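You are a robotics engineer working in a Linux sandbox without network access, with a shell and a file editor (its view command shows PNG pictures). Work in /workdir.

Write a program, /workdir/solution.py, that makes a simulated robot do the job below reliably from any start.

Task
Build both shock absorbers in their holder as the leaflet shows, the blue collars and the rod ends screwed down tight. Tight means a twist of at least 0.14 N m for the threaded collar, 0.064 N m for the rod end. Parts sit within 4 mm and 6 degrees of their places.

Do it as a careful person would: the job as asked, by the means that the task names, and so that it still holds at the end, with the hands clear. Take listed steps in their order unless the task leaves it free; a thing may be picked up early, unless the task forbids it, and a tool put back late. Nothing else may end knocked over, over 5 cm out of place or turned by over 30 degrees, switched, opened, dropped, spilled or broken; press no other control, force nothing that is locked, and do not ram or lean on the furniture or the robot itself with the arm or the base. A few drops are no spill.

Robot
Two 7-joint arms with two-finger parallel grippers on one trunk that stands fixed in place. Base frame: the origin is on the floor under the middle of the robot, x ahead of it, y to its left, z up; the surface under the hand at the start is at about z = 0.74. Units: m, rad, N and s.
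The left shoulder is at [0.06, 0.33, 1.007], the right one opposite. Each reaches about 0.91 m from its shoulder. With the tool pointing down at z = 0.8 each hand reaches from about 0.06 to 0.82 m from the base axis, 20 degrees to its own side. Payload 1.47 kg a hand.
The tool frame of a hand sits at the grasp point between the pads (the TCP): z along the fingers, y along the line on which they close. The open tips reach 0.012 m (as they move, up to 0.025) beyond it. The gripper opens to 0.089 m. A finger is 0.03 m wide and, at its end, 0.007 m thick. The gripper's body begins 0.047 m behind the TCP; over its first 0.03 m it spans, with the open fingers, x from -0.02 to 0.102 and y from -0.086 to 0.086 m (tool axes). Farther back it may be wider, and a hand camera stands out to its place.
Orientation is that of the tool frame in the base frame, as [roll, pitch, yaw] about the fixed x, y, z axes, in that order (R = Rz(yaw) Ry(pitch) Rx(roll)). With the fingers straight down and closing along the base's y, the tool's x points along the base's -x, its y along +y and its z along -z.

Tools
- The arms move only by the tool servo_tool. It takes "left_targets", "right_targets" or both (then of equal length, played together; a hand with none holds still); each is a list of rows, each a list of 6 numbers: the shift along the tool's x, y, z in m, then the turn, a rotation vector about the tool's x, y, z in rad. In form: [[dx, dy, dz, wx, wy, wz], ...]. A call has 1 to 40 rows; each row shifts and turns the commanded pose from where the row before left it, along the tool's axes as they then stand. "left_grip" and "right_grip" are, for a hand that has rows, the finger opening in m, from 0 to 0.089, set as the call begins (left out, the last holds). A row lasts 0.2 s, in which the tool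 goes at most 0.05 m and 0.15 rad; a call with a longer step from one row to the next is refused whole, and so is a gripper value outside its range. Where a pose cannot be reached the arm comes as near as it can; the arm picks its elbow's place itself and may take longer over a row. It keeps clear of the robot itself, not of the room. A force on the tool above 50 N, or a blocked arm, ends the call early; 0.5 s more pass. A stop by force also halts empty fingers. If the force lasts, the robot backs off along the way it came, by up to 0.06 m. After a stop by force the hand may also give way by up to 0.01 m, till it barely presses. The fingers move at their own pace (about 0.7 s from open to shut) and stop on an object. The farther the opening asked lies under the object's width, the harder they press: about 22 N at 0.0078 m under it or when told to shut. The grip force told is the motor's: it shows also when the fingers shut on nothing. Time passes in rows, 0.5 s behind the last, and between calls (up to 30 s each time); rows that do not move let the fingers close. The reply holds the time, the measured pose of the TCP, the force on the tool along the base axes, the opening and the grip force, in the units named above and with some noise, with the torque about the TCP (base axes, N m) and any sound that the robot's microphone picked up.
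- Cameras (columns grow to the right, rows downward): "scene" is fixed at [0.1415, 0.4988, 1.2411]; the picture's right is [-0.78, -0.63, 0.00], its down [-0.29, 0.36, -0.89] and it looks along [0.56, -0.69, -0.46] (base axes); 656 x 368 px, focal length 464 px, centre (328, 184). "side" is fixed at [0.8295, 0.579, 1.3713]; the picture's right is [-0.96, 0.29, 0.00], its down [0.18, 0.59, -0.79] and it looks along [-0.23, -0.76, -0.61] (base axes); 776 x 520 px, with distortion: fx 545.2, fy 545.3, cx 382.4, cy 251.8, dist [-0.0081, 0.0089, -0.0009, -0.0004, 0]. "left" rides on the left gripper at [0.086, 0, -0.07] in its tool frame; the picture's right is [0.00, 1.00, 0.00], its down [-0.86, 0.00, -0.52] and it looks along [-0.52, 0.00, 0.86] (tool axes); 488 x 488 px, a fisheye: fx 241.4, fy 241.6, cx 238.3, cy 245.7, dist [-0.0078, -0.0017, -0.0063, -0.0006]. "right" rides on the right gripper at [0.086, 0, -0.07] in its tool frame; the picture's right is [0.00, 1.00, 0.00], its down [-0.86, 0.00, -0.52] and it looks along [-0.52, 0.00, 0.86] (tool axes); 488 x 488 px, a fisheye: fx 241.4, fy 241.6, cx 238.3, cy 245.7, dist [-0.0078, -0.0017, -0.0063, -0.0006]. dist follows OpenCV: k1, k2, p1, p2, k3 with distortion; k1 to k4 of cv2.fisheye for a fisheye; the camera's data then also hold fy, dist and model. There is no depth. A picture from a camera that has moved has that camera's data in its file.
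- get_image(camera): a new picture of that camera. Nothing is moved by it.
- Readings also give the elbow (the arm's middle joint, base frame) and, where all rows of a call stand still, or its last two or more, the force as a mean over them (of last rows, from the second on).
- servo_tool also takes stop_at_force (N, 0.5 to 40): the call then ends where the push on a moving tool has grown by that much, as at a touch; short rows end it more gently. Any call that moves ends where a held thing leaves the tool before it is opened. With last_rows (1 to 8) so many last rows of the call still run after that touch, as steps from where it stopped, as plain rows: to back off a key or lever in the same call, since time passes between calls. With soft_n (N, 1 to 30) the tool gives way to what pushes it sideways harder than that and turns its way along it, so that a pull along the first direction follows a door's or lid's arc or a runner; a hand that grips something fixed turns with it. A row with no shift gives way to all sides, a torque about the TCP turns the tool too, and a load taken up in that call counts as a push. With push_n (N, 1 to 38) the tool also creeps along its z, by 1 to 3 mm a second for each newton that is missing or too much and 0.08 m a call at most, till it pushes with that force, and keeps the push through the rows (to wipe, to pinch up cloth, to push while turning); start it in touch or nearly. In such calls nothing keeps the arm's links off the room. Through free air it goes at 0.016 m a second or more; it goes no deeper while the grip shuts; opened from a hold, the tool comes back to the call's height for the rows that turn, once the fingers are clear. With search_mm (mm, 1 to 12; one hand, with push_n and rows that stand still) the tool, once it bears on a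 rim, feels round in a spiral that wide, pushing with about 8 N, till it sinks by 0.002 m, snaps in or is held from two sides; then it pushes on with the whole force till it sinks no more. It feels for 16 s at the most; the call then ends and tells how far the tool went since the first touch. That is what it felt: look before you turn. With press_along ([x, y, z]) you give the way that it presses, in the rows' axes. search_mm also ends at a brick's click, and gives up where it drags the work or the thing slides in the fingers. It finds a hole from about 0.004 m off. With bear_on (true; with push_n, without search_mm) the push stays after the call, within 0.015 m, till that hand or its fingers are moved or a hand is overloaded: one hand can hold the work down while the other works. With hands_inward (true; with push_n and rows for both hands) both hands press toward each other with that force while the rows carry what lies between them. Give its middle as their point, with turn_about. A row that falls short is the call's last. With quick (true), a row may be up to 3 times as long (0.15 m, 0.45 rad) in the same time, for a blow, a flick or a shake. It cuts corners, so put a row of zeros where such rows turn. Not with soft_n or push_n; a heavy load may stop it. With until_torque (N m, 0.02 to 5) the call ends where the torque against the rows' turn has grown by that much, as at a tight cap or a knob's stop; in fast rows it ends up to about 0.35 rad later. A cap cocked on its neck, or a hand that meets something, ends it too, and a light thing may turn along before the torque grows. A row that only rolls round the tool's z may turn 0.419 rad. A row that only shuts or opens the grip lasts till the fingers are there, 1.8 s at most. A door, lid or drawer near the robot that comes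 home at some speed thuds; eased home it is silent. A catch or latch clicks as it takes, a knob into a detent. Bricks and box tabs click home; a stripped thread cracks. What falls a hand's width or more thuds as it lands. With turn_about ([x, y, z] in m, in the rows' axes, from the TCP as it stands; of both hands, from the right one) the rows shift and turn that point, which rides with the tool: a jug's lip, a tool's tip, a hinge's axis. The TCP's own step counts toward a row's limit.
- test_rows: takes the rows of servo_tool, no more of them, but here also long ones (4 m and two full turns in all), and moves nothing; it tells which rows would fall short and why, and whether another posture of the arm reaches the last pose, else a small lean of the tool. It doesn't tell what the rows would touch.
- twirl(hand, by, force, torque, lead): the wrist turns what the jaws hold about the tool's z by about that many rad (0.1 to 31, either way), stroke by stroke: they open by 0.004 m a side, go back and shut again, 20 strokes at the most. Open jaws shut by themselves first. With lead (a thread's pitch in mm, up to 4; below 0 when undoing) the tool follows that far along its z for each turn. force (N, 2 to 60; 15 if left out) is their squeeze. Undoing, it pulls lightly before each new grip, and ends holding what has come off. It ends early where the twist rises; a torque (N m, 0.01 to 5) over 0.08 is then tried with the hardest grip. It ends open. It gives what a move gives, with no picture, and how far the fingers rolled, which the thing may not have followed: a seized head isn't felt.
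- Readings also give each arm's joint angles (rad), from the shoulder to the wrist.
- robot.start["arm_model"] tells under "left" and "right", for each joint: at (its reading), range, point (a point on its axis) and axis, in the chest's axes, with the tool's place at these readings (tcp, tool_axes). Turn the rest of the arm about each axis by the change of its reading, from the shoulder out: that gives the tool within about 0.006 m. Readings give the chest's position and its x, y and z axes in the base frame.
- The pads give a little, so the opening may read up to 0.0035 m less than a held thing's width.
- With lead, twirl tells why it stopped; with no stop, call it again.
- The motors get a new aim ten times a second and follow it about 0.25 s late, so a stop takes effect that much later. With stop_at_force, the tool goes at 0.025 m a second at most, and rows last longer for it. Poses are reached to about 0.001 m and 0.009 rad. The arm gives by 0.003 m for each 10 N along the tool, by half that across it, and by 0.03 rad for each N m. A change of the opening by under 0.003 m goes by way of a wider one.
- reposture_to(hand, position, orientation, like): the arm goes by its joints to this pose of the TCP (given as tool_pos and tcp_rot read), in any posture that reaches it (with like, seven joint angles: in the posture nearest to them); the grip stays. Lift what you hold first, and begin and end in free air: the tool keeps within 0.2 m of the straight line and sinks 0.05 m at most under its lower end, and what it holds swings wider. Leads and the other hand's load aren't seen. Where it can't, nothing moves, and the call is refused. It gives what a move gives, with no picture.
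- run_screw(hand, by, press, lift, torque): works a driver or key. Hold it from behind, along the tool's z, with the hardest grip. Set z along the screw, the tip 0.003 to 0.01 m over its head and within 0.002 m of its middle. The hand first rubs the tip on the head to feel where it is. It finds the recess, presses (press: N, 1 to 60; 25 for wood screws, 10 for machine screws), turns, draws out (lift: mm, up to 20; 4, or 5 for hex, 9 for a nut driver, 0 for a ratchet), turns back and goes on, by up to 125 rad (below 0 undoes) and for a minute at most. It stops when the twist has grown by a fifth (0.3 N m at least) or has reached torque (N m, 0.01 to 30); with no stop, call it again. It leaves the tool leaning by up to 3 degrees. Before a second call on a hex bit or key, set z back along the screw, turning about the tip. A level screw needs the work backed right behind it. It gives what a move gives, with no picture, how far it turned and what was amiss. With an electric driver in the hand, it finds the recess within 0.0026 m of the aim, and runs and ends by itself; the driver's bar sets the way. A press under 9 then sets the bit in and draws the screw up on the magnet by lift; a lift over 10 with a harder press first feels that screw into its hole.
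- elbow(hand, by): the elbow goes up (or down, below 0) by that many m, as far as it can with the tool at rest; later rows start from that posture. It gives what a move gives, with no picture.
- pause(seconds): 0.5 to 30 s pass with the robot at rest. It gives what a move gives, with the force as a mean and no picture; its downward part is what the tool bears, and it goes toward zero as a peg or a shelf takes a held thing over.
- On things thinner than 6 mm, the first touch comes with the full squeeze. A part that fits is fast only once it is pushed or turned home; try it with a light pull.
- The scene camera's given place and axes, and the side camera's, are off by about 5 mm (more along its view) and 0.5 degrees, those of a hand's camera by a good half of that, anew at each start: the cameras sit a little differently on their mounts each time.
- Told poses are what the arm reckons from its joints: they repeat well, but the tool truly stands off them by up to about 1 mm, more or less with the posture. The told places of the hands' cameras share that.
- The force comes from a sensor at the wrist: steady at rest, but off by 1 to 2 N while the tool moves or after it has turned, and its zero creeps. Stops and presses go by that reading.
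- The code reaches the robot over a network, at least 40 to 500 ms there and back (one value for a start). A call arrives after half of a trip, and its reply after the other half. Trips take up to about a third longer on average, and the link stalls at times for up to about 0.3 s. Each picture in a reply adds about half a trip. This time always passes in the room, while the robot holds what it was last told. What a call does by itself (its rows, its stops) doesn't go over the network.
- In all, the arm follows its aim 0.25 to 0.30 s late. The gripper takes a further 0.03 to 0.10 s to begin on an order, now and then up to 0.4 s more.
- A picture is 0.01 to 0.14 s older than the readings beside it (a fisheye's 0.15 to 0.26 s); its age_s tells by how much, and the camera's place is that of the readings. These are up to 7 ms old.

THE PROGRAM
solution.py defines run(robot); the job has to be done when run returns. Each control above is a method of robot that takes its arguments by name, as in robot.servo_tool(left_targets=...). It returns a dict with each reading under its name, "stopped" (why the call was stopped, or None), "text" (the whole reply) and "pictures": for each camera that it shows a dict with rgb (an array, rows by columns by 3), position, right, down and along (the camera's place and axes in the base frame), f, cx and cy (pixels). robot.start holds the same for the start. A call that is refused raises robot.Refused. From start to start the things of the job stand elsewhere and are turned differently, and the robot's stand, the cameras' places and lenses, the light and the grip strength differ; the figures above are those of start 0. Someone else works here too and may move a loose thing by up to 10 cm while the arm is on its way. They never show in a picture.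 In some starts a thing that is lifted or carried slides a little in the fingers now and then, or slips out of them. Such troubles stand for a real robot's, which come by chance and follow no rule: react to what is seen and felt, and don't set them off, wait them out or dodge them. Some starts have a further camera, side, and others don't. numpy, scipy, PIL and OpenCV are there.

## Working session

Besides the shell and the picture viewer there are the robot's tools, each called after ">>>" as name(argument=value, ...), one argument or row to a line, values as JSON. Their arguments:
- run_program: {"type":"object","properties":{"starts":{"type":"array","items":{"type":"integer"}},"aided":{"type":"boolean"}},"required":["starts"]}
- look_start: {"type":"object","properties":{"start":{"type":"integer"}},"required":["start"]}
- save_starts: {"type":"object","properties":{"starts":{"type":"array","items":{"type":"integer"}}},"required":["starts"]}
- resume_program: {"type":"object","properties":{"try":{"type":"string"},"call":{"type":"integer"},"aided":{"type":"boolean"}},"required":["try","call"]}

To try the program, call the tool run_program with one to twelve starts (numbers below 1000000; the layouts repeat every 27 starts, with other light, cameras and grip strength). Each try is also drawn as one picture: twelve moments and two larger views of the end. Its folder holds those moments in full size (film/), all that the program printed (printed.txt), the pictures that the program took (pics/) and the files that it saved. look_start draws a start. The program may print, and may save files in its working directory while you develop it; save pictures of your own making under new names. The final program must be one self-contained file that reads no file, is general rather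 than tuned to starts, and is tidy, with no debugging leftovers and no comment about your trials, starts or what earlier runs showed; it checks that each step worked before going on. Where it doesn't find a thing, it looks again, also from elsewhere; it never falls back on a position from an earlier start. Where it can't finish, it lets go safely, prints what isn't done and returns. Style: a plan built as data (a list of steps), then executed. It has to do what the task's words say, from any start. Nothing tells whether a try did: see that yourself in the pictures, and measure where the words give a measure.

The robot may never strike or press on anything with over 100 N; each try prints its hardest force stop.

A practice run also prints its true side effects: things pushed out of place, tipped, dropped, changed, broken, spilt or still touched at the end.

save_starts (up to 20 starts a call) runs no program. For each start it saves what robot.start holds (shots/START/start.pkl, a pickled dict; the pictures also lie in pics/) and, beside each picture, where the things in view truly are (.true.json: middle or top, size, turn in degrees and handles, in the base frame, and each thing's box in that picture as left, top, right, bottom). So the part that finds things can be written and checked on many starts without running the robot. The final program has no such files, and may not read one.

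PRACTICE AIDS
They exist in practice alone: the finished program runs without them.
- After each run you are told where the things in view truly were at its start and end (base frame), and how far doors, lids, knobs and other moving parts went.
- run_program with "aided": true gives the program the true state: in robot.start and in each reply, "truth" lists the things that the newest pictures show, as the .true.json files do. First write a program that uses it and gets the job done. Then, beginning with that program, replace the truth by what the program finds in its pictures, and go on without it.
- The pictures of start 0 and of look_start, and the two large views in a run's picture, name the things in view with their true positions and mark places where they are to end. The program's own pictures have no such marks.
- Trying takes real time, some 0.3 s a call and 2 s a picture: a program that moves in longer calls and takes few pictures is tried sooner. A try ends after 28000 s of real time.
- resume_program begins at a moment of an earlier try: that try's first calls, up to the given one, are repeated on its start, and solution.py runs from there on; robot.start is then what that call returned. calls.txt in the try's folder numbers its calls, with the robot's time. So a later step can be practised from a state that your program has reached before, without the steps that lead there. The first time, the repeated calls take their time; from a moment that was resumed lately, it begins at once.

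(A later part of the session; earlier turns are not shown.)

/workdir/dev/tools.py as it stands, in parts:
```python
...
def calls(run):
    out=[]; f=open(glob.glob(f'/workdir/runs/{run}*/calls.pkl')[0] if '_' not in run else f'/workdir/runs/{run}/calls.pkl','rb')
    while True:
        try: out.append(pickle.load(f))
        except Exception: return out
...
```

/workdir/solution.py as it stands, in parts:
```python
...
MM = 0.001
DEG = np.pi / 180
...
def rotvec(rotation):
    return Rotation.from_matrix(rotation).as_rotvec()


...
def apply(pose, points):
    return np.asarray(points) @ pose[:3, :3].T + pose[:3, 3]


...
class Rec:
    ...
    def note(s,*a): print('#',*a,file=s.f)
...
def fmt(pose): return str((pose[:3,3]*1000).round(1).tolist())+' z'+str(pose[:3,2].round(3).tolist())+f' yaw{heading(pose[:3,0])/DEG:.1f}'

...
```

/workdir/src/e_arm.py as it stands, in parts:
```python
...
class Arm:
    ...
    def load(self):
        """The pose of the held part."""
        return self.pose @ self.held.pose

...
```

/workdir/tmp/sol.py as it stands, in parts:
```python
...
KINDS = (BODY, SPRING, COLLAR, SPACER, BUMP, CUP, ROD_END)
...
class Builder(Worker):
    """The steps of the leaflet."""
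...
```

```bash
cd /workdir && cat src/f_bench.py src/g_job.py
```

```text
# ---------------------------------------------------------------- what stands where

KINDS = (BODY, SPRING, COLLAR, SPACER, BUMP, CUP, ROD_END)
ALL_ROUND = np.arange(-180, 180, 15) * DEG
WALL_Y, OTHER_KIT_Y = -0.44, 0.39
LEAFLET_X, LEAFLET_HALF, LEAFLET_LEAN = 0.145, 0.235, 30 * DEG
JAW_PLAY = 13 * MM
SURE = 0.5


@dataclass(eq=False)
class Shock:
    """A socket of the holder and the parts that are in place there."""
    foot: np.ndarray
    parts: list = field(default_factory=list)

    def at(self, height, yaw=0.0):
        return frame(self.foot + height * Z, turn(yaw * Z))


def posts_of(drums, pose):
    """Upright cylinders (x, y, top, radius) that cover the drums."""
    posts = []
    for drum in drums:
        place = pose @ drum.place
        slant = np.hypot(*place[:2, 2])
        heights = np.linspace(drum.foot, drum.top, 2 + int(slant * (drum.top - drum.foot) / 8))
        posts += [[*(point + slant * drum.radius * MM * Z), drum.radius * MM]
                  for point in apply(place, heights[:, None] * MM * Z)]
    return posts


def footprint(posts, margin):
    """The cells of the table that lie under the posts or within a margin of them."""
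    mask = np.zeros(CELLS.shape[:2], np.uint8)
    for *point, radius in posts:
        cv2.circle(mask, np.int32(np.rint((point - CELLS[0, 0])[1::-1] / CELL)), round((radius + margin) / CELL), 1, -1)
    return mask > 0


def grasp(kind, azimuth, lean):
    """The tool's pose on a part, with the lowest corners of the pads just past its axis."""
    ahead = min(15 * MM, 1.2 * MM / np.tan(lean + 1e-6) + 3 * MM * (kind.height > 0.05))
    axes = attitude(azimuth, lean)
    return frame(kind.grip_at * Z - ahead * level(azimuth) - axes @ [-0.015, 0, tip_reach(kind.width)], axes)


def cap_grasp(lean):
    """The tool's pose on the cap of a lying body, short of its rest."""
    axes = attitude(0.0, lean)
    corner = np.array([25.5, 0, -9.5 + 6 * np.sin(lean)]) * MM
    return inverse(lying(0, 0)) @ frame(corner - axes @ [0.015, 0, tip_reach(2 * CAP.radius * MM)], axes)


def working_grasps(kind):
    """The grasps in which a part can go on from the table to its shock."""
    if kind is BODY:
        return [cap_grasp(lean * DEG) for lean in (0, 15, 30)]
    if kind is ROD_END:
        return [grasp(kind, azimuth * DEG, 0.0) for azimuth in (90, -90)]
    return [grasp(kind, azimuth, 40 * DEG) for azimuth in ALL_ROUND]


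def carrying_grasps(kind):
    """The grasps in which a part can be moved about on the table."""
    if kind is not ROD_END:
        return [grasp(kind, azimuth, lean * DEG) for azimuth in ALL_ROUND for lean in (0, 20, 40, 55)]
    return [shifted(grasp(kind, (across + askew) * DEG, lean * DEG), higher * MM * Z)
            for across in (90, -90) for askew in (0, -15, 15)
            for lean, higher in ((0, 0), (20, 0), (40, 0), (55, 0), (0, 20))]


def jaw_opening(kind):
    return max(2 * drum.radius * MM for drum in kind.drums) + JAW_PLAY


class Bench:
    """The work place: the holder, the loose parts and whatever else the hands must keep off."""

    def __init__(self, holder):
        self.holder = holder
        self.shocks = {hand: Shock(np.r_[apply(holder, side * SOCKET_OFFSET * Y)[:2], TABLE])
                       for hand, side in zip(HANDS, (1, -1))}
        self.things = []
        self.clutter = []
        self.x, self.y, _ = np.moveaxis(apply(inverse(holder), CELLS), 2, 0)

    def loose(self, kind):
        return [thing for thing in self.things if thing.kind is kind]

    def ground(self, point):
        """The place under a point, on the table or on the holder's plate."""
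        on_plate = (np.abs(apply(inverse(self.holder), point)) < PLATE / 2)[:2].all()
        return np.array([*point[:2], TABLE + PLATE[2] * on_plate])

    def posts(self, without=None, finished=False):
        """Cylinders that cover everything on the table, now or with both shocks finished."""
        posts = list(self.clutter)
        for thing in self.things:
            posts += posts_of(thing.kind.drums, thing.pose) if thing is not without else []
        for shock in self.shocks.values():
            posts += posts_of([SOCKET], shock.at(0))
            for kind in KINDS if finished else shock.parts:
                posts += posts_of(kind.drums, shock.at(kind.seat))
        return np.array(posts)

    def find(self, views, layers, kind, count, anywhere):
        """Notes the best parts of a kind that the views show where nothing else is known to be."""
        zone = (self.y > WALL_Y) & (np.abs(self.x) < 0.35) & ~footprint(self.posts(), 3 * MM)
        zone &= (self.x < LEAFLET_X + 0.03) | (np.abs(self.y) > LEAFLET_HALF)
        zone &= anywhere | (self.y < OTHER_KIT_Y)
        found = [identify(views, kind, spot) if anywhere else locate(views, kind, kind.lies[0], spot)
                 for spot in map(self.ground, likely_spots(layers[kind.tone] * zone, kind, 3 * count))]
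        for _ in range(count):
            best = max(found, key=lambda thing: thing.score, default=None)
            if best is None or best.score < SURE:
                return
            self.things.append(best)
            found = [thing for thing in found if apart(thing.middle, best.middle) > kind.width]

    def note_clutter(self, layers):
        """Notes the bodies' rests, and all that stands out from the table and is not a part."""
        odd = np.max([layer for tone, layer in layers.items() if tone != "plate"], 0) > 0.6
        odd &= (np.abs(self.x) > PLATE[0] / 2 + 0.01) | (np.abs(self.y) > PLATE[1] / 2 + 0.01)
        odd &= (self.y > WALL_Y + 0.02) & ((self.x < LEAFLET_X) | (np.abs(self.y) > LEAFLET_HALF + 0.03))
        blobs, _ = ndimage.label(ndimage.binary_opening(odd, iterations=2))
        odd = (blobs > 0) & ~np.isin(blobs, blobs[footprint(self.posts(), 0)])
        self.clutter = [[*(cell + 0.02 * Z), 4 * MM] for cell in CELLS[::3, ::3][odd[::3, ::3]]]
        for body in self.loose(BODY):
            self.clutter += [[*apply(body.pose, MM * np.array([2, across, along])), 7 * MM]
                             for across in (-13, 13) for along in range(31, 85, 12)]

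    def room(self, arm, joints, opening, posts):
        """The least gap between an arm with its hand and the posts, the leaflet or the wall."""
        pose, points, _ = arm.chain.forward(joints)
        links = np.concatenate([np.linspace(a, b, 6) for a, b in zip(points[3:], [*points[4:], apply(pose, -0.2 * Z)])])
        gaps = []
        for balls, radius in ((apply(pose, hand_points(round(opening / MM))), 0.0), (links, LINK_RADIUS)):
            x, y, z = apply(inverse(self.holder), balls).T
            before_leaflet = (LEAFLET_X - x) * np.cos(LEAFLET_LEAN) + z * np.sin(LEAFLET_LEAN)
            near = posts[cdist(posts[:, :2], balls[::9, :2]).min(1) < 0.07 + 2 * radius]
            low = balls[balls[:, 2] < near[:, 2].max(initial=0) + radius + 0.03]
            off_posts = np.maximum(cdist(low[:, :2], near[:, :2]) - near[:, 3], low[:, 2:] - near[:, 2])
            gaps.append(min(off_posts.min(initial=1), (y - WALL_Y).min() - 0.01,
                            np.maximum(before_leaflet, np.abs(y) - LEAFLET_HALF).min()) - radius)
        return min(gaps)

    def merit(self, arm, pose, opening, posts):
        """How well an arm can come down to a pose and work there; 0 if it can't."""
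        low = arm.chain.posture(pose)
        high = None if low is None else arm.chain.posture(shifted(pose, (TABLE + 0.2 - pose[2, 3]) * Z))
        room = 0 if high is None else self.room(arm, low, opening, posts)
        if room < 1.5 * MM or arm.side * pose[1, 3] < -0.25:
            return 0.0
        return 2 * min(room / 0.012, 1) ** 0.5 + min(low[5], high[5], 0.6) + 0.5 * min(high[3], 1.4)

    def best_pose(self, arms, poses, opening, posts):
        """The arm and the pose with the most merit, or None."""
        options = [(self.merit(arm, pose, opening, posts), arm, pose) for arm in arms for pose in poses]
        best = max(options, key=lambda option: option[0], default=[0])
        return best[1:] if best[0] > 0 else None

    def best_grip(self, arms, thing, grasps, finished=False):
        return self.best_pose(arms, [thing.pose @ one for one in grasps], jaw_opening(thing.kind),
                              self.posts(thing, finished))

    def crowds_holder(self, thing):
        """Whether a part stands where the hands have to work on the shocks."""
        reach = {SPRING: 0.13, ROD_END: 0.06}.get(thing.kind, 0.0)
        return any(apart(thing.middle, shock.foot) < reach for shock in self.shocks.values())

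    def free_spots(self, near):
        """Open places on the table before the holder, the roomy and near ones first."""
        spots = apply(self.holder, [[x, y, 0] for x in np.arange(-0.22, -0.07, 0.02) for y in np.arange(-0.28, 0.29, 0.02)])
        spots[:, 2] = TABLE
        posts = self.posts()
        room = (cdist(spots[:, :2], posts[:, :2]) - posts[:, 3] - 0.3 * (posts[:, 2] - TABLE)).min(1)
        order = np.argsort(0.03 * cdist(spots[:, :2], [near[:2]])[:, 0] - np.minimum(room, 0.05))
        return spots[order][room[order] > 0.022]


# ---------------------------------------------------------------- getting about and looking

SURVEY = [(-0.17, 0.22, 0.18, -70, 20), (0.0, 0.25, 0.18, 40, 25), (0.10, 0.22, 0.19, 0, 28),
          (0.05, 0.08, 0.16, -30, 25), (-0.03, 0.04, 0.13, -110, 20), (-0.08, 0.03, 0.13, 50, 15),
          (-0.15, 0.06, 0.16, -80, 38)]
FIRST_LOOKS = [(0.52, 0.15), (0.60, 0.05), (0.60, 0.28)]


def at_least(pose, height):
    """The pose, raised if need be to a height over the table."""
    return shifted(pose, max(0.0, TABLE + height - pose[2, 3]) * Z)


class Worker:
    """Moves the hands about the bench, keeps track of the parts and picks them up."""

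    def __init__(self, robot):
        link = Link(robot)
        self.arms = [Arm(link, hand) for hand in HANDS]
        self.bench = None
        self.stock_known = False

    def other(self, arm):
        return self.arms[arm is self.arms[0]]

    def travel(self, arm, goal, opening=None):
        """Goes up as far as the things in between require, across, and down to the goal."""
        chain, posts = arm.chain, self.bench.posts()
        width = max(arm.opening, opening or 0)
        hang = arm.held.kind.grip_at + 5 * MM if arm.held else 0.0
        for height in np.arange(0.06 + hang, 0.31, 0.03):
            start, end = at_least(arm.aim, height), at_least(goal, height)
            rise, joints = chain.track(arm.joints, [start]), chain.posture(end)
            if rise is None or joints is None:
                continue
            way = chain.swing(start, rise[-1], end, joints)
            course = chain.track(rise[-1], way)
            if (course and np.linalg.norm(chain.forward(course[-1])[1][3] - chain.forward(joints)[1][3]) < 0.06
                    and all(self.bench.room(arm, one, width, posts + [0, 0, hang, 0]) > 0.015 for one in course)):
                if len(rise) > 2 and opening:
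                    arm.move(start)
                arm.move(start, *way, *between(end, goal, 0.025, 1), grip=opening)
                return
        self.reposture(arm, goal, opening)

    def reposture(self, arm, goal, opening=None):
        """Goes to the goal by way of a new posture, taken high over the table."""
        arm.glide(at_least(arm.aim, 0.27))
        for height in (0.27, 0.24, 0.2):
            joints = arm.chain.posture(at_least(goal, height))
            if joints is not None:
                arm.reposture(at_least(goal, height), joints)
                arm.move(goal, stride=0.025, grip=opening)
                return
        raise Trouble(f"the {arm.hand} hand can't reach that far")

    def park(self, arm):
        if np.abs(arm.pose - arm.parking).max() > 0.03:
            self.travel(arm, arm.parking)

    def visit(self, arm, goal, opening=None):
        self.park(self.other(arm))
        self.travel(arm, goal, opening)

    def stations(self, arm):
        """Poses from which a hand overlooks its half of the bench and sees the holder from all sides."""
        posts = self.bench.posts(finished=self.stock_known)
        for x, y, height, azimuth, lean in SURVEY:
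            for rise in (0.0, 0.04, 0.08):
                pose = self.bench.holder @ frame([x, y * arm.side, height + rise],
                                                 attitude(azimuth * arm.side * DEG, lean * DEG))
                joints = arm.chain.posture(pose)
                if joints is not None and self.bench.room(arm, joints, 0.0, posts) > 0.015:
                    yield pose
                    break

    def find_holder(self):
        for arm in self.arms:
            self.reposture(arm, arm.parking, 0.0)
        for (x, y), arm in product(FIRST_LOOKS, self.arms[::-1]):
            self.reposture(arm, frame([x, y * arm.side, 1.01], attitude(0.0, 25 * DEG)))
            holder = find_holder(arm.look())
            if holder is not None:
                return holder
            self.reposture(arm, arm.parking)
        raise Trouble("the holder was not found")

    def survey(self):
        """Finds the holder, the parts and the clutter, and calibrates the hand cameras."""
        self.bench = Bench(self.find_holder())
        seen = {arm: [] for arm in self.arms[::-1]}
        for arm, views in seen.items():
            for pose in self.stations(arm):
                self.visit(arm, pose)
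                views.append(arm.look())
        self.bench = Bench(calibrate(seen, self.bench.holder))
        views = sum(seen.values(), [])
        layers = top_view(views, 0.01)
        for kind in KINDS:
            self.bench.find(views, layers, kind, 2, anywhere=False)
        self.bench.note_clutter(layers)
        self.stock_known = True

    def missing(self):
        """The kinds of which a part is neither on the table, nor in a hand, nor built in."""
        known = [thing.kind for thing in self.bench.things + [arm.held for arm in self.arms if arm.held]]
        known += [kind for shock in self.bench.shocks.values() for kind in shock.parts]
        return [kind for kind in KINDS if known.count(kind) < 2]

    def search(self):
        """Looks for missing parts from above the hand that worked last, then from ever farther stations."""
        if not self.missing():
            return
        last = max(self.arms, key=lambda arm: np.abs(arm.pose - arm.parking).max())
        tour = [(last, at_least(last.aim, 0.2))]
        for arm in (last, self.other(last)):
            tour += sorted(((arm, pose) for pose in self.stations(arm)),
                           key=lambda stop: apart(stop[1][:3, 3], last.aim[:3, 3]))
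        views = []
        for arm, pose in tour:
            if arm.chain.posture(pose) is not None and self.missing():
                self.visit(arm, pose)
                views.append(arm.look())
                layers = top_view(views, 0.01)
                for kind in self.missing():
                    self.bench.find(views, layers, kind, 1, anywhere=True)

    def sight(self, arm, thing):
        """Looks at a part anew. Returns whether it is where it was thought to be."""
        kind, before = thing.kind, thing.pose
        seen = identify([arm.look()], kind, self.bench.ground((before @ inverse(thing.lie))[:3, 3]))
        if seen.score < 0.85 * SURE:
            self.bench.things.remove(thing)
            raise Trouble(f"the {kind.name} is no longer where it was")
        if seen.lie is not thing.lie:
            thing.pose, thing.lie = seen.pose, seen.lie
            raise Trouble(f"the {kind.name} lies differently")
        spin = rotvec(seen.pose[:3, :3] @ before[:3, :3].T)[2]
        spin = spin if kind is BODY else wrapped(spin, np.pi) if kind is ROD_END or not thing.upright else 0.0
        thing.pose = shifted(swung(before, thing.middle, spin * Z), seen.middle - thing.middle)
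        return apart(thing.pose[:3, 3], before[:3, 3]) < 5 * MM and abs(spin) < 20 * DEG

    def pick(self, thing, arms, grasps):
        """Picks a part up from the table, after a close look. Returns the arm that holds it."""
        kind = thing.kind
        for _ in range(4):
            choice = self.bench.best_grip(arms, thing, grasps)
            if choice is None:
                raise Trouble(f"there is no room to grip the {kind.name}")
            arm, pose = choice
            hold = inverse(thing.pose) @ pose
            top = max(post[2] for post in posts_of(kind.drums, thing.pose))
            tips = apply(pose, hand_points(round(jaw_opening(kind) / MM)))[:, 2].min()
            self.visit(arm, shifted(pose, (top - tips + 0.022) * Z), jaw_opening(kind))
            if self.sight(arm, thing):
                break
        else:
            raise Trouble(f"the {kind.name} does not keep still")
        pose = thing.pose @ hold
        arm.move(shifted(pose, (top - tips + 0.008) * Z))
        arm.glide(pose, stride=4 * MM, stop_at_force=4)
        if arm.pose[2, 3] > pose[2, 3] + 5.5 * MM:
            raise Trouble(f"the fingers met something beside the {kind.name}")
        arm.grip(0.0)
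        if not kind.width - (7 if kind is ROD_END else 3.5) * MM < arm.opening < jaw_opening(kind) - JAW_PLAY + 3 * MM:
            arm.grip(jaw_opening(kind))
            raise Trouble(f"the fingers missed the {kind.name}")
        self.bench.things.remove(thing)
        arm.held = Thing(kind, inverse(arm.pose) @ thing.pose)
        arm.held.pose[1, 3] = 0.0
        return arm

    def set_down(self, arm):
        """Stands the held part on a free spot from which it can go on to either shock."""
        bench, kind, hold = self.bench, arm.held.kind, inverse(arm.held.pose)
        fitters = self.fitters(kind, *bench.shocks.values())
        for spot in bench.free_spots(arm.pose[:3, 3])[:60]:
            if bench.crowds_holder(Thing(kind, frame(spot))):
                continue
            poses = [frame(spot, turn(yaw * Z)) @ hold for yaw in ALL_ROUND]
            choice = bench.best_pose([arm], poses, jaw_opening(kind), bench.posts())
            thing = choice and Thing(kind, choice[1] @ arm.held.pose)
            if thing and bench.best_grip(fitters, thing, working_grasps(kind), finished=True):
                self.visit(arm, shifted(choice[1], 0.012 * Z))
                arm.feel(-0.015 * Z, 3, stride=2 * MM)
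                arm.release()
                bench.things.append(thing)
                return thing
        raise Trouble(f"there is no free spot for the {kind.name}")

    def fitters(self, kind, *shocks):
        """The arms that reach all these shocks with a part."""
        def reaches(arm, shock):
            poses = [shock.at(kind.seat, yaw) @ working_grasps(kind)[0] for yaw in ALL_ROUND]
            return any(all(arm.chain.posture(one) is not None for one in (pose, at_least(pose, 0.22))) for pose in poses)
        return [arm for arm in self.arms if all(reaches(arm, shock) for shock in shocks)]

    def move_into_the_open(self, thing):
        return self.set_down(self.pick(thing, self.arms, carrying_grasps(thing.kind)))

    def nearest(self, kind, shock):
        """The loose part of a kind that lies farthest to the shock's side."""
        self.search()
        if not self.bench.loose(kind):
            raise Trouble(f"no {kind.name} was found")
        return max(self.bench.loose(kind), key=lambda thing: thing.middle @ (shock.foot - self.bench.holder[:3, 3]))

    def fetch(self, kind, shock):
        """Picks up a part in a grip that suits the shock. Returns the arm that holds it."""
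        thing = self.nearest(kind, shock)
        arms = self.fitters(kind, shock)
        if not self.bench.best_grip(arms, thing, working_grasps(kind)):
            thing = self.move_into_the_open(thing)
        return self.pick(thing, arms, working_grasps(kind))

    def awkward(self, thing):
        """Whether a part crowds the holder or would be shut in by the shocks, and can be moved now."""
        bench, grasps = self.bench, carrying_grasps(thing.kind)
        behind = bench.holder[0, 3] - 0.05 < thing.middle[0] and apart(thing.middle, bench.holder[:3, 3]) < 0.25
        shut_in = behind and not bench.best_grip(self.fitters(thing.kind, *bench.shocks.values()), thing,
                                                 working_grasps(thing.kind), finished=True)
        return (shut_in or bench.crowds_holder(thing)) and bench.best_grip(self.arms, thing, grasps)

    def make_room(self):
        self.search()
        for thing in 2 * self.bench.things:
            if thing.kind is not BODY and thing in self.bench.things and self.awkward(thing):
                self.move_into_the_open(thing)

    def recover(self):
        """Lifts the hands clear after a mishap and puts a held part back on the table."""
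        for arm in self.arms:
            if arm.pose[2, 3] < TABLE + 0.19:
                arm.glide(at_least(arm.aim, 0.2), stride=0.01)
        for arm in self.arms:
            if arm.held and arm.held.kind is not BODY:
                self.set_down(arm)
```

```bash
cd /workdir && cat src/h_build.py dev/hook.py dev/tools.py
```

```text
# ---------------------------------------------------------------- building

NUDGES = [np.zeros(3)] + [radius * MM * level((first + k * 120) * DEG)
                          for radius, first in ((1.0, 0), (1.0, 60), (1.9, 30), (1.9, 90)) for k in range(3)]
COLLAR_PITCH, COLLAR_TRAVEL, COLLAR_TWIST = 1.5 * MM, 4.3 * MM, 0.14
ROD_END_PITCH, ROD_END_TRAVEL, ROD_END_TWIST = 1.0 * MM, 6.0 * MM, 0.064


class Builder(Worker):
    """The steps of the leaflet."""

    def measure_hold(self, arm, view, drums, shifts, tilt):
        """Corrects how the part is thought to sit in the fingers, which may let it slide and swivel."""
        guess = view.tool @ arm.held.pose
        across = view.tool[:3, 1]
        pads = (inverse(arm.held.pose) @ [0, 0, 0.02, 1])[2] * guess[:3, 2]
        doubt = freedom([0.5 * MM * across, shifts[0] * np.cross(across, guess[:3, 2]), shifts[1] * guess[:3, 2]],
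                        [tilt * across], about=pads)
        seen, share = fit([view], drums_outline(drums), guess, doubt, reaches=(9, 6, 4, 2.5, 2, 1.5))
        if share < 0.4:
            raise Trouble(f"the {arm.held.kind.name} sits badly in the fingers")
        arm.held.pose = inverse(view.tool) @ seen

    def hand_over(self, giver):
        """Passes a body from a grip on its cap to the other hand's grip on its tube."""
        taker = self.other(giver)
        give, take = inverse(giver.held.pose), grasp(BODY, 25 * DEG * taker.side, 40 * DEG)
        down, across = unit(take[:3, 2] + give[:3, 2]), unit(take[:3, 2] - give[:3, 2]) * giver.side
        meeting = frame([self.bench.holder[0, 3] - 0.17, 0, TABLE + 0.18],
                        turn(20 * DEG * Y) @ np.array([np.cross(down, across), across, -down]))
        self.visit(giver, meeting @ give)
        self.travel(taker, meeting @ take @ frame(-0.08 * Z), 0.05)
        self.measure_hold(giver, giver.look(), BODY.drums, (2 * MM, 2 * MM), 4 * DEG)
        taker.move(giver.load @ take @ frame(-0.03 * Z), stride=0.02)
        seen, share = fit([taker.look()], drums_outline((*BODY.drums, ROD_TIP)), giver.load,
                          freedom(2 * MM * giver.load[:3, :2].T, DEG * giver.load[:3, :2].T), (9, 6, 4, 2))
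        body = seen if share > 0.4 else giver.load
        taker.move(body @ take @ frame(-0.026 * Z))
        taker.glide(body @ take, stride=5 * MM, stop_at_force=5)
        taker.grip(0.0)
        taken = abs(taker.opening - BODY.width) < 2.5 * MM
        keeper, leaver = (taker, giver) if taken else (giver, taker)
        keeper.held = Thing(BODY, inverse(keeper.pose) @ body)
        leaver.held = None
        leaver.grip(0.05)
        leaver.move(leaver.aim @ frame(-0.08 * Z))
        self.park(leaver)
        if not taken:
            raise Trouble("the other hand missed the body")
        return taker

    def stand_body(self, hand):
        """Stands a body in a socket, eye down."""
        shock = self.bench.shocks[hand]
        arm = self.arms[HANDS.index(hand)]
        giver = self.other(arm)
        if not arm.held:
            if not giver.held:
                self.pick(self.nearest(BODY, self.bench.shocks[giver.hand]), [giver], working_grasps(BODY))
            self.hand_over(giver)
        yaw = heading(self.bench.holder[:3, 0])
        self.visit(arm, shock.at(0.045, yaw) @ inverse(arm.held.pose))
        self.measure_hold(arm, arm.look(), (*BODY.drums, ROD_TIP), (2 * MM, 2 * MM), 3 * DEG)
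        for nudge in NUDGES[:7]:
            arm.move(shifted(shock.at(0.034, yaw), 2 * nudge) @ inverse(arm.held.pose), stride=0.01)
            arm.bring(arm.held.pose[:3, 3], shock.foot + 2 * nudge + 0.034 * Z)
            touched = arm.feel(-0.036 * Z, 6, stride=2 * MM)
            if touched and arm.load[2, 3] < TABLE + BODY.seat + 8 * MM:
                arm.feel(-0.008 * Z, 10, stride=MM)
            if touched and arm.load[2, 3] < TABLE + BODY.seat + 3 * MM:
                return self.leave_in_place(arm, shock)
        raise Trouble("the body did not go into its socket")

    def leave_in_place(self, arm, shock):
        shock.parts.append(arm.held.kind)
        arm.release()
        arm.move(at_least(arm.aim, 0.19), stride=0.025)

    def line_up(self, arm, shock, tool_pose):
        """Sees the rod's tip and the held part in one picture. Returns the part's pose at the shock's foot."""
        kind = arm.held.kind
        axes = (tool_pose @ arm.held.pose)[:3, :3]
        behind = -(kind.width / 2 + 0.01) * level(heading(tool_pose[:3, 0]))
        self.visit(arm, frame(shock.foot + behind + 0.153 * Z, axes) @ inverse(arm.held.pose))
        view = arm.look()
        tilt = {SPRING: 3 * DEG, COLLAR: 2 * DEG}.get(kind, 0.3 * DEG)
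        self.measure_hold(arm, view, kind.drums, (2 * MM, 0.3 * MM), tilt)
        body, share = fit([view], drums_outline([ROD_TIP]), shock.at(BODY.seat), freedom([1.5 * MM * X, 1.5 * MM * Y]))
        return frame([*(body[:2, 3] if share > 0.6 else shock.foot[:2]), TABLE], axes)

    def slide_on(self, kind, hand):
        """Takes a part over the rod and down to its seat."""
        shock = self.bench.shocks[hand]
        arm = self.fetch(kind, shock)
        poses = [shock.at(kind.seat, yaw) @ inverse(arm.held.pose) for yaw in ALL_ROUND]
        posts = self.bench.posts()
        choice = self.bench.best_pose([arm], poses, jaw_opening(kind), posts[apart(posts.T, shock.foot) > MM])
        if choice is None:
            raise Trouble(f"there is no room to fit the {kind.name}")
        axis = self.line_up(arm, shock, choice[1])
        hold, foot = inverse(arm.held.pose), arm.held.pose[:3, 3]
        arm.move(shifted(axis, 0.153 * Z) @ hold, shifted(axis, 0.146 * Z) @ hold)
        if kind.entry < 0.13 and arm.glide(shifted(axis, (kind.entry + 0.012) * Z) @ hold, stride=5 * MM, stop_at_force=4):
            raise Trouble(f"the {kind.name} met the rod")
        for nudge in NUDGES:
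            arm.bring(foot, np.r_[(axis[:3, 3] + nudge)[:2], arm.load[2, 3]])
            entry = arm.load[2, 3] - (TABLE + kind.entry - 7 * MM)
            touched = entry > 0 and arm.feel(-entry * Z, 3, stride=1.3 * MM)
            touched = touched or arm.feel((TABLE + kind.seat - 6 * MM - arm.load[2, 3]) * Z, 3, stride=2.5 * MM)
            if arm.load[2, 3] < TABLE + kind.seat + 4 * MM:
                return self.leave_in_place(arm, shock)
            arm.move(shifted(arm.aim, 3 * MM * Z))
        raise Trouble(f"the {kind.name} did not go down")

    def stroke_poses(self, shock):
        """The arm that can turn farthest round a collar, and its azimuths at the start and the end."""
        posts = self.bench.posts()
        posts = posts[apart(posts.T, shock.foot) > MM]
        azimuths = np.arange(-180, 180, 5) * DEG
        arcs = []
        for arm in self.arms:
            postures = [arm.chain.posture(shock.at(COLLAR.seat) @ grasp(COLLAR, one, 40 * DEG)) for one in azimuths]
            free = [joints is not None and joints[3] > 0.9
                    and self.bench.room(arm, joints, jaw_opening(COLLAR), posts) > 4 * MM for joints in postures]
            arcs += [(arm, azimuths[run][-1], azimuths[run][0]) for run in ndimage.find_objects(ndimage.label(free)[0])]
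        arcs = [arc for arc in arcs if arc[1] - arc[2] > 20 * DEG]
        if not arcs:
            raise Trouble("there is no room to turn the collar")
        return max(arcs, key=lambda arc: arc[1] - arc[2])

    def tighten_collar(self, hand):
        """Turns the collar down stroke by stroke, until letting go relieves the twist that is asked for."""
        shock = self.bench.shocks[hand]
        arm, start, end = self.stroke_poses(shock)
        sunk, twist, opening = 0.0, 0.0, COLLAR.width + 9 * MM

        def pose(azimuth, depth):
            return shock.at(COLLAR.seat - min(depth, COLLAR_TRAVEL - 0.7 * MM)) @ grasp(COLLAR, azimuth, 40 * DEG)

        def wrist_twist():
            return (arm.reading("wrist_torque") + np.cross(arm.pose[:3, 3] - shock.foot, arm.force))[2]

        self.visit(arm, at_least(pose(start, 0), 0.18), opening)
        arm.move(shifted(pose(start, 0), 0.015 * Z), stride=0.015)
        arm.glide(pose(start, 0), stride=3 * MM, stop_at_force=5)
        for _ in range(int(6 * np.pi / (start - end)) + 12):
            arm.grip(0.0)
            if abs(arm.opening - COLLAR.width) > 3 * MM:
                arm.grip(opening)
                raise Trouble("the fingers missed the collar")
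            snug = twist > 0.5 * COLLAR_TWIST
            turns = np.linspace(0, 15 * DEG if snug else start - end, 9 if snug else int((start - end) / 0.1) + 2)[1:]
            stroke = [pose(start - angle, sunk + COLLAR_PITCH * angle / (2 * np.pi)) for angle in turns]
            if arm.glide(*stroke, rest=2, until_torque=COLLAR_TWIST * (1.6 if snug else 1.3)):
                arm.glide(rest=2)
            twist = wrist_twist()
            arm.grip(opening)
            twist -= wrist_twist()
            if twist > 1.2 * COLLAR_TWIST or (snug and twist > COLLAR_TWIST):
                arm.move(at_least(arm.aim, 0.19), stride=0.02)
                return
            turned = wrapped(start - heading(arm.aim[:3, 0]))
            sunk += COLLAR_PITCH * turned / (2 * np.pi)
            arm.move(*[pose(start - angle, sunk) for angle in np.linspace(turned, 0, int(abs(turned) / 0.135) + 2)[1:]])
        raise Trouble("the collar did not get tight")

    def start_rod_end(self, hand):
        """Sets a rod end on the rod and turns it until a pull shows that the thread has caught."""
        shock = self.bench.shocks[hand]
        arm = self.fetch(ROD_END, shock)
        ahead = heading(shock.foot - arm.chain.shoulder)
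        axis = self.line_up(arm, shock, frame(shock.foot, attitude(ahead + 100 * DEG, 0.0)))
        arm.move(*[shifted(axis, height * Z) @ inverse(arm.held.pose) for height in (0.153, 0.145)])
        for nudge in NUDGES[:7]:
            centre = axis[:3, 3] + nudge
            arm.bring(arm.held.pose[:3, 3], centre + 0.145 * Z)
            above = arm.aim
            if arm.feel(-0.013 * Z, 3, stride=0.8 * MM):
                turns = np.linspace(0, 200 * DEG, 27)[1:]
                arm.move(*[shifted(swung(arm.aim, centre, -angle * Z), -ROD_END_PITCH * angle / (2 * np.pi) * Z)
                           for angle in turns])
                arm.move(shifted(arm.aim, 1.2 * MM * Z))
                resting = arm.aim
                if arm.feel(5 * MM * Z, 3.5, stride=0.5 * MM):
                    arm.move(resting)
                    shock.parts.append(ROD_END)
                    arm.release()
                    shock.turner, shock.grip, shock.top = arm, arm.aim, centre
                    return
                arm.move(*[swung(arm.aim, centre, angle * Z) for angle in turns])
            arm.move(above)
        raise Trouble("the rod end's thread did not catch")

    def tighten_rod_end(self, hand):
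        """Twirls the rod end down turn by turn, until the twist is well over what is asked for."""
        shock = self.bench.shocks[hand]
        arm, height = shock.turner, shock.grip[2, 3]
        for turns in range(10):
            height = shock.grip[2, 3] - min(turns * ROD_END_PITCH, ROD_END_TRAVEL - ROD_END_PITCH)
            arm.move(frame([*shock.top[:2], height], attitude(heading(arm.aim[:3, 0]), 0.0)), stride=5 * MM)
            if arm.twirl(2 * np.pi, ROD_END_PITCH, 1.5 * ROD_END_TWIST):
                arm.grip(jaw_opening(ROD_END))
                arm.move(at_least(arm.aim, 0.215), stride=0.02)
                return
        raise Trouble("the rod end did not get tight")

    def clear_hands(self):
        for arm in self.arms:
            self.park(arm)


# ---------------------------------------------------------------- the plan

@dataclass
class Step:
    title: str
    action: callable
    arguments: tuple = ()
    attempts: int = 6


def make_plan():
    plan = [Step("look over the bench", Builder.survey, attempts=3), Step("make room", Builder.make_room)]
    plan += [Step(f"stand the {side} body", Builder.stand_body, (side,)) for side in HANDS]
    for side in HANDS:
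        plan += [Step(f"fit the {side} collar", Builder.slide_on, (COLLAR, side)),
                 Step(f"tighten the {side} collar", Builder.tighten_collar, (side,), attempts=3)]
    plan += [Step(f"fit the {side} {kind.name}", Builder.slide_on, (kind, side))
             for kind in (SPACER, BUMP, SPRING, CUP) for side in HANDS]
    for side in HANDS:
        plan += [Step(f"start the {side} rod end", Builder.start_rod_end, (side,)),
                 Step(f"tighten the {side} rod end", Builder.tighten_rod_end, (side,), attempts=2)]
    return plan + [Step("take the hands away", Builder.clear_hands)]


def carry_out(builder, step):
    """Tries a step until it works. Returns whether it did."""
    for _ in range(step.attempts):
        try:
            step.action(builder, *step.arguments)
            return True
        except Trouble as trouble:
            print(f"{step.title}: {trouble}")
        try:
            builder.recover()
        except Trouble as trouble:
            print(f"recovering: {trouble}")
    return False


def run(robot):
    builder = Builder(robot)
    plan = make_plan()
    for index, step in enumerate(plan):
        if not carry_out(builder, step):
            print("Not done: " + "; ".join(left.title for left in plan[index:]))
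            return
    print("Both shock absorbers are built.")

# ---- development hook
import pickle,sys,time as _time,os
class Rec:
    def __init__(s,robot,start=None):
        s._r=robot; s.Refused=robot.Refused; s.start=start or robot.start; s.n=0; s.f=open('calls.log','w',buffering=1); s.pk=open('calls.pkl','wb'); s.t0=_time.time(); s.last=robot.start
        pickle.dump(('start',{},s.start),s.pk)
    def __getattr__(s,name):
        def call(**k):
            s.n+=1
            try: r=getattr(s._r,name)(**k)
            except s.Refused as e:
                print(s.n,name,'REFUSED',e,file=s.f); raise
            pickle.dump((name,k,r),s.pk); s.pk.flush(); s.last=r
            h=k.get('hand') or ('left' if 'left_targets' in k else 'right')
            o={a:(len(b) if a.endswith('targets') else (round(b,4) if isinstance(b,float) else b)) for a,b in k.items() if a not in('like','position','orientation','hand','turn_about','press_along')}
            o=' '.join(f"{a.replace('left_','').replace('right_','').replace('targets','n')}={b}" for a,b in o.items())
            if 'clock' in r:
                Rm=Rotation.from_euler('xyz',r[h+'_tcp_rot']).as_matrix()
                print(f"{s.n} t{r['clock']} {name[:5]} {h[0]} {o} p{[round(v*1000,1) for v in r[h+'_tool_pos']]} az{np.degrees(np.arctan2(Rm[0,1],-Rm[1,1])):.1f} l{np.degrees(np.arccos(-Rm[2,2])):.1f} F{r[h+'_wrist_force']} T{r[h+'_wrist_torque']} w{r[h+'_gripper_width']*1000:.1f}/{r[h+'_finger_force']}".replace(', ',','),
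                      *[f'{a}={b}' for a,b in r.items() if b and not a.startswith(('left','right','chest','text','pictures','truth','clock','stopped in'))],file=s.f)
            else: print(s.n,name,o,file=s.f)
            return r
        return call
    def note(s,*a): print('#',*a,file=s.f)
    def truth(s,*names):
        for t in s.last.get('truth',[]):
            if any(n in t['name'] for n in names): s.note('TRUE',t['name'],t['centre'],t['yaw'],t['tilt'],t['foot_top_z'])
def fmt(pose): return str((pose[:3,3]*1000).round(1).tolist())+' z'+str(pose[:3,2].round(3).tolist())+f' yaw{heading(pose[:3,0])/DEG:.1f}'
import sys,pickle,glob,importlib.util
sys.path.insert(0,'/workdir/dev')
from cam import sheet
import numpy as np,cv2
def lib():
    import types
    m=types.ModuleType('sol'); sys.modules['sol']=m
    src=''.join(open(f).read() for f in sorted(glob.glob('/workdir/src/*.py')))
    open('/workdir/tmp/sol.py','w').write(src)
    exec(compile(src,'/workdir/tmp/sol.py','exec'),m.__dict__); return m
def calls(run):
    out=[]; f=open(glob.glob(f'/workdir/runs/{run}*/calls.pkl')[0] if '_' not in run else f'/workdir/runs/{run}/calls.pkl','rb')
    while True:
        try: out.append(pickle.load(f))
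        except Exception: return out
def fmt(pose): return str((pose[:3,3]*1000).round(1).tolist())+' z'+str(pose[:3,2].round(3).tolist())+f' yaw{np.degrees(np.arctan2(pose[1,0],pose[0,0])):.1f}'
def overlay(S,view,outline,pose,size=400,gain=1.3,pad=12,reach=1.5,text=''):
    pts,n,e,w=S.find_edges(view,outline,pose,reach); uv=view.project(pts)
    if len(uv)==0: uv=view.project(pose[None,:3,3]); e=uv; w=[0]; pad=40
    c=(uv.min(0)+uv.max(0))/2; k=size/((uv.max(0)-uv.min(0)).max()+2*pad)
    M=np.array([[k,0,size/2-k*c[0]],[0,k,size/2-k*c[1]]])
    im=cv2.warpAffine(np.uint8(255*np.clip(view.rgb/255,0,1)**(1/gain)),M,(size,size),flags=cv2.INTER_CUBIC)
    for a,b,ww in zip(uv,e,w):
        cv2.circle(im,np.int32((M@[*a,1]).round()),1,(0,255,0) if ww>0.25 and np.linalg.norm(a-b)<1 else (255,0,255),-1)
    cv2.putText(im,text,(2,12),0,0.45,(255,255,0))
    return im
class FakeArm:
    def __init__(s,S,st,h):
        s.hand=h; s.mount=np.zeros(6); s.balance=150/np.percentile(st["pictures"][h]["rgb"],85,axis=(0,1))
        s.lens=S.inverse(S.frame(st[h+'_tool_pos'],S.Rotation.from_euler('xyz',st[h+'_tcp_rot']).as_matrix()))@S.camera_pose(st['pictures'][h])
def load(S,run,cal=14):
    """views (with .hand .truth .n), arms, holder"""
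    C=calls(run); st=C[0][2]; arms={h:FakeArm(S,st,h) for h in S.HANDS}; rd=dict(st); V=[]
    for i,(n,k,r) in enumerate(C):
        if n=='get_image' and k['camera'] in arms:
            h=k['camera']; a=arms[h]; v=S.View(r['pictures'][h],a.lens,a.mount,a.balance,rd[h+'_gripper_width']); v.hand=h; v.truth=r.get('truth',[]); v.n=i; V.append(v)
        rd.update(r)
    return V,arms
def survey(S,run,n=15):
    V,arms=load(S,run); W=V[:n]; h=S.calibrate({a:[v for v in W if v.hand==k] for k,a in arms.items()},S.find_holder(V[0]))
    for v in V[n:]: v.remount(arms[v.hand].mount); v.rebalance(arms[v.hand].balance)
    return V,arms,h
```

```bash
cd /workdir && cat dev/mock.py dev/common.py dev/e8.py; cat tmp/stats_layout.py; ls runs | tail -20; cat runs/024_start2/calls.log | head -8; ls runs/024_start2
```

```text
"""kinematic mock: checks planning on saved layouts. ./py dev/mock.py 0 1 2"""
from tools import *
import sys,time; sys.path.insert(0,'tmp')
from stats_layout import truth
S=lib(); globals().update({k:v for k,v in vars(S).items() if not k.startswith('__')})
class Rob:
    class Refused(Exception): pass
    def __init__(s,n):
        s.start=pickle.load(open(f'shots/{n}/start.pkl','rb')); s.c={h:Chain(s.start,h) for h in HANDS}; s.q={h:np.array(s.start[h+'_joint angles']) for h in HANDS}
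        s.aim={h:s.c[h].forward(s.q[h])[0] for h in HANDS}; s.w={h:0.089 for h in HANDS}; s.t=0; s.rep=0; s.start.update(s.rd())
    def rd(s,st=None):
        r={'stopped':st}
        for h in HANDS:
            p=s.c[h].forward(s.q[h])[0]; r.update({h+'_tool_pos':p[:3,3],h+'_tcp_rot':Rotation.from_matrix(p[:3,:3]).as_euler('xyz'),h+'_joint angles':s.q[h],h+'_gripper_width':s.w[h],h+'_wrist_force':[0,0,0],h+'_wrist_torque':[0,0,0.2*(s.w[h]<0.036)]})
        return r
    def servo_tool(s,**k):
        h='left' if 'left_targets' in k else 'right'; s.t+=0.9; a=B.arms[h=='right']
        if h+'_grip' in k: s.w[h]=max(k[h+'_grip'],s.kind.width)
        for r in k[h+'_targets']:
            z=s.aim[h][2,3]; s.aim[h]=s.aim[h]@frame(r[:3],turn(r[3:])); q=s.c[h].follow(s.q[h],s.aim[h],20); s.t+=0.2
            if q is not None: s.q[h]=q
            if 'stop_at_force' in k and a.held:
                p=(s.aim[h]@a.held.pose)[:3,3]
                if any(apart(p,sh.foot)<0.005 for sh in B.bench.shocks.values()) and (p[2]<TABLE+a.held.kind.seat or s.aim[h][2,3]>z): return s.rd('touch')
        return s.rd()
    def reposture_to(s,hand,position,orientation,like):
        s.q[hand]=np.array(like); s.aim[hand]=s.c[hand].forward(s.q[hand])[0]; s.t+=4; s.rep+=1+100*bool(B.arms[hand=='right'].held); return s.rd()
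    def twirl(s,**k): return s.rd('torque asked for')
class V: pass
def look(a): v=V(); v.tool=a.pose; return v
Arm.look=look; S.fit=lambda v,o,g,*a,**k:(g,1.0); Worker.sight=lambda *a:True
H=pickle.load(open('tmp/holders.pkl','rb'))
def survey(s):
    for a in s.arms: s.reposture(a,a.parking)
    s.bench=b=Bench(frame([*H[n],TABLE]))
    for a in s.arms[::-1]:
        for p in s.stations(a): s.visit(a,p)
    for k in KINDS:
        for t in truth(n):
            if t['name']==k.name:
                yaw=(t['yaw']+90)*DEG; c=np.array([*t['centre'][:2],TABLE])-(0.048*level(yaw) if k is BODY else 0)
                b.things.append(Thing(k,frame(c,turn(yaw*Z))@k.lies[0],k.lies[0]))
    m=((abs(b.x-0.11)<0.015)&(abs(abs(b.y)-0.262)<0.015))|((abs(b.x-0.07)<0.06)&(abs(b.y-0.378)<0.008))|((abs(b.x+0.05)<0.017)&(abs(b.y-0.41)<0.017))
    b.note_clutter({'a':m*1.0}); s.stock_known=True
Worker.survey=survey
om=Worker.move_into_the_open
def mv(s,t): log.append(t.kind.name.split()[-1][:3]+('' if cur=='make room' else '*')); return om(s,t)
Worker.move_into_the_open=mv
osp=Builder.stroke_poses
def sp(s,sh): r=osp(s,sh); log.append(f'{r[0].hand[0]}{r[1]/DEG:.0f}..{r[2]/DEG:.0f}'); return r
Builder.stroke_poses=sp
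for n in map(int,sys.argv[1:]):
    r=Rob(n); B=Builder(r); log=[]; t0=time.time(); ok=True
    for st in make_plan():
        cur=st.title; r.kind=next((k for k in KINDS if k.name.split()[-1] in cur and not(k is SPRING and 'cup' in cur)),BODY)
        op=Worker.pick
        def pk(s,t,*a): r.kind=t.kind; return op(s,t,*a)
        Builder.pick=pk; st.attempts=2
        if not carry_out(B,st): ok=False; break
    if not ok:
        for t in B.bench.loose(r.kind):
            for a in B.arms:
                o=[]
                for g in (working_grasps if r.kind is BODY else carrying_grasps)(r.kind):
                    q=a.chain.posture(t.pose@g); hi=a.chain.posture(at_least(t.pose@g,0.2))
                    if q is not None: o.append((round(B.bench.room(a,q,jaw_opening(r.kind),B.bench.posts(t))/MM),int(hi is not None)))
                print('  ',t.middle.round(3),a.hand,sorted(o)[::-1][:6])
    print(n,ok,f't{r.t:.0f} cpu{time.time()-t0:.0f} rep{r.rep}',*log)

def rep(a,g): a.reposture(g,a.chain.posture(g))
def run(robot):
    r=Rec(robot); link=Link(r); L,R=Arm(link,'left'),Arm(link,'right')
    park=lambda a: frame([0.38,0.36*a.side,1.02],attitude(0,0))
    rep(L,park(L))
    first=frame([0.52,-0.15,1.0],attitude(0,25*DEG)); rep(R,first); R.grip(0)
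    v=R.look(); holder=find_holder([v]); r.note(fmt(holder))
    for A in (R,L):
        for i,(a,b,z,az,l) in enumerate(SURVEY):
            g=holder@frame([a,b*A.side,z],attitude(az*A.side*DEG,l*DEG)); q=A.chain.posture(g)
            if q is None: r.note('skip'); continue
            c=A.chain.track(A.joints,[g])
            if A is L and i==0: L.grip(0)
            if c is None or np.abs(c[-1]-q).max()>0.4: A.reposture(g,q)
            else: A.move(g)
            r.note(A.joints,None if c is None else c[-1].round(2),q.round(2)); A.look()
        rep(A,park(A))
import json,glob,pickle,numpy as np
def truth(s):
    T={}
    for f in glob.glob(f'shots/{s}/pics/*.true.json'):
        for t in json.load(open(f))['things']:
            T[(t['name'],tuple(t.get('centre',t.get('top',[]))))]=t
    return list(T.values())
if __name__=='__main__':
  for s in range(40):
    T=truth(s)
    d=pickle.load(open(f'shots/{s}/start.pkl','rb'))
    print(s,len(T),list(d['pictures']),[ (p['rgb'].shape[:2],p['f'],p.get('model')) for p in d['pictures'].values()], d['chest position'])
    if s<29: print('   ',' '.join(f"{t['name'].split()[-1]}({t['centre'][0]:.3f},{t['centre'][1]:.3f},{t['foot_top_z'][0]:.3f}"+(f",y{t['yaw']:.0f}" if 'shock' in t['name'] else '')+(f",T{t['tilt']}" if t['tilt'] and 'body' not in t['name'] else '')+")" for t in sorted(T,key=lambda t:t['name'])))
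016_start0
017_start0
018_start0
019_start0
020_start0
021_start0
022_start0
023_start0
024_start11
024_start13
024_start15
024_start16
024_start18
024_start2
024_start20
024_start23
024_start24
024_start4
024_start5
024_start6
1 t3.5 repos l  p[379.6,359.9,1020.3] az0.2 l0.1 F[-0.2,0.0,-0.2] T[-0.07,-0.02,0.04] w88.8/0.1
2 t6.7 repos r  p[520.1,-149.9,999.8] az0.1 l24.8 F[2.3,-0.5,-4.2] T[0.14,0.07,0.04] w88.8/0.0
3 t8.2 servo r n=1 grip=0.0 p[520.2,-150.0,999.9] az0.1 l24.8 F[2.6,-0.8,-4.3] T[0.18,0.1,0.05] w0.0/15.1
4 get_image camera=right
# [631.1, -111.0, 740.0] z[0.0, 0.0, 1.0] yaw-0.1
5 t11.9 repos r  p[460.6,-330.8,920.0] az69.7 l19.8 F[1.7,-0.8,-4.0] T[0.38,0.19,0.1] w0.0/15.8
# [-0.154 -0.211 -0.003  2.447  0.442  0.89  -1.653] [ 0.67 -0.32 -0.8   2.47  0.15  0.82 -1.43] [-0.17 -0.21  0.01  2.45  0.45  0.89 -1.66]
6 get_image camera=right
calls.log
calls.pkl
calls.txt
film
film.png
pics
printed.txt
solution.py
```

View /workdir/start0/pics/000_side.png

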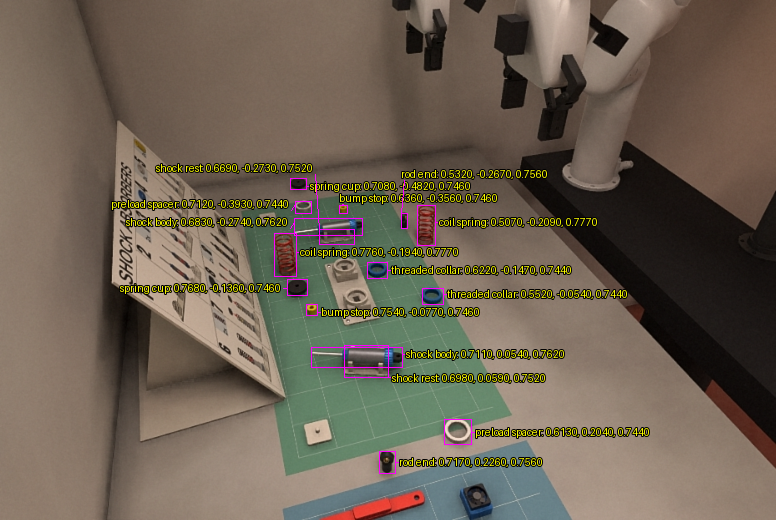

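```bash
cd /workdir && cat > dev/full.py <<'EOF'
# ---- development wrapper: logs, truth comparison, resume
import builtins,traceback
RESUME=None
_IDS={**{k.name:k for k in KINDS},**{f'{k.name}{i}':l for k in KINDS for i,l in enumerate(k.lies)}}
class _P(pickle.Pickler):
    def persistent_id(s,o):
        if isinstance(o,Link): return 'link'
        if isinstance(o,type) and globals().get(o.__name__) is o and o is not Rotation: return 'class:'+o.__name__
        for k,v in _IDS.items():
            if v is o: return k
class _U(pickle.Unpickler):
    def persistent_load(s,k): return s.link if k=='link' else globals()[k[6:]] if k.startswith('class:') else _IDS[k]
def _true(kind,pose):
    mid=apply(pose,kind.height/2*Z); T=[t for t in REC.seen if t['name']==kind.name]
    if not T: return 'no truth'
    t=min(T,key=lambda t:np.linalg.norm(t['centre']-mid))
    return f"err{((mid-t['centre'])/MM).round(1).tolist()} true yaw{t['yaw']} tilt{t['tilt']}"
def _wrap(cls,name,after):
    if not hasattr(cls,name): return
    f=getattr(cls,name)
    def g(s,*a,**k):
        r=f(s,*a,**k); after(s,r,*a); return r
    setattr(cls,name,g)
def _look(s,r): REC.seen=REC.last.get('truth',[])
_wrap(Arm,'look',_look)
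_wrap(Worker,'sight',lambda s,r,arm,t,*a:REC.note('sight',t.kind.name,r,fmt(t.pose),_true(t.kind,t.pose)))
_wrap(Builder,'measure_hold',lambda s,r,arm,*a:REC.note('hold',arm.held.kind.name,fmt(arm.load),_true(arm.held.kind,arm.load)))
_wrap(Builder,'line_up',lambda s,r,arm,shock,*a:REC.note('axis off',((r[:2,3]-shock.foot[:2])/MM).round(1)))
_wrap(Worker,'survey',lambda s,r:[REC.note('holder',fmt(s.bench.holder))]+[REC.note(t.kind.name,fmt(t.pose),round(t.score,2)) for t in s.bench.things])
_fit=fit
def fit(*a,**k):
    p,sh=_fit(*a,**k); REC.note(f'fit {sh:.2f} moved',((p-a[2])[:3,3]/MM).round(1),(rotvec(p[:3,:3]@a[2][:3,:3].T)/DEG).round(1)); return p,sh
_identify=identify
def identify(*a,**k):
    t=_identify(*a,**k); REC.note(f'identify {t.kind.name} {t.score:.2f}'); return t
def print(*a,**k):
    if 'file' not in k: REC.note('PRINT',*a)
    builtins.print(*a,**k)
_carry=carry_out
def carry_out(builder,step):
    REC.note('=====',step.title,f'(after call {REC.n})')
    try: _P(open(f'state{REC.n}.pkl','wb')).dump((step.title,{k:v for k,v in vars(builder).items()}))
    except Exception as e: REC.note('no state',repr(e))
    return _carry(builder,step)
_run=run
def run(robot):
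    global REC,Builder,make_plan
    if RESUME:
        src,n=RESUME; st=pickle.load(open(f'/workdir/runs/{src}/calls.pkl','rb'))[2]
        REC=Rec(robot,{**st,**{k:v for k,v in robot.start.items() if k!='pictures'}}); REC.n=n; REC.seen=[]
        b=Builder(REC); u=_U(open(f'/workdir/runs/{src}/state{n}.pkl','rb')); u.link=b.arms[0].link
        title,state=u.load()
        for new,old in zip(b.arms,state['arms']): vars(old).update({**vars(new),**vars(old)})
        vars(b).update(state); plan=make_plan(); plan=plan[[s.title for s in plan].index(title):]
        make_plan=lambda:plan[:STEPS]; Builder=lambda r:b
    else: REC=Rec(robot); REC.seen=[]
    try: _run(REC)
    except Exception: REC.note(traceback.format_exc()); builtins.print(traceback.format_exc()[-400:])
STEPS=99
EOF
./mk dev/full.py; ./py -c "
import importlib.util,sys
s=importlib.util.spec_from_file_location('solution','solution.py'); m=importlib.util.module_from_spec(s); sys.modules['solution']=m; s.loader.exec_module(m); print('ok')"; head -5 runs/024_start2/calls.txt
```

```text
ok
1 3.5 s reposture_to
2 6.7 s reposture_to
3 8.2 s servo_tool
4 8.2 s get_image
5 11.9 s reposture_to
```

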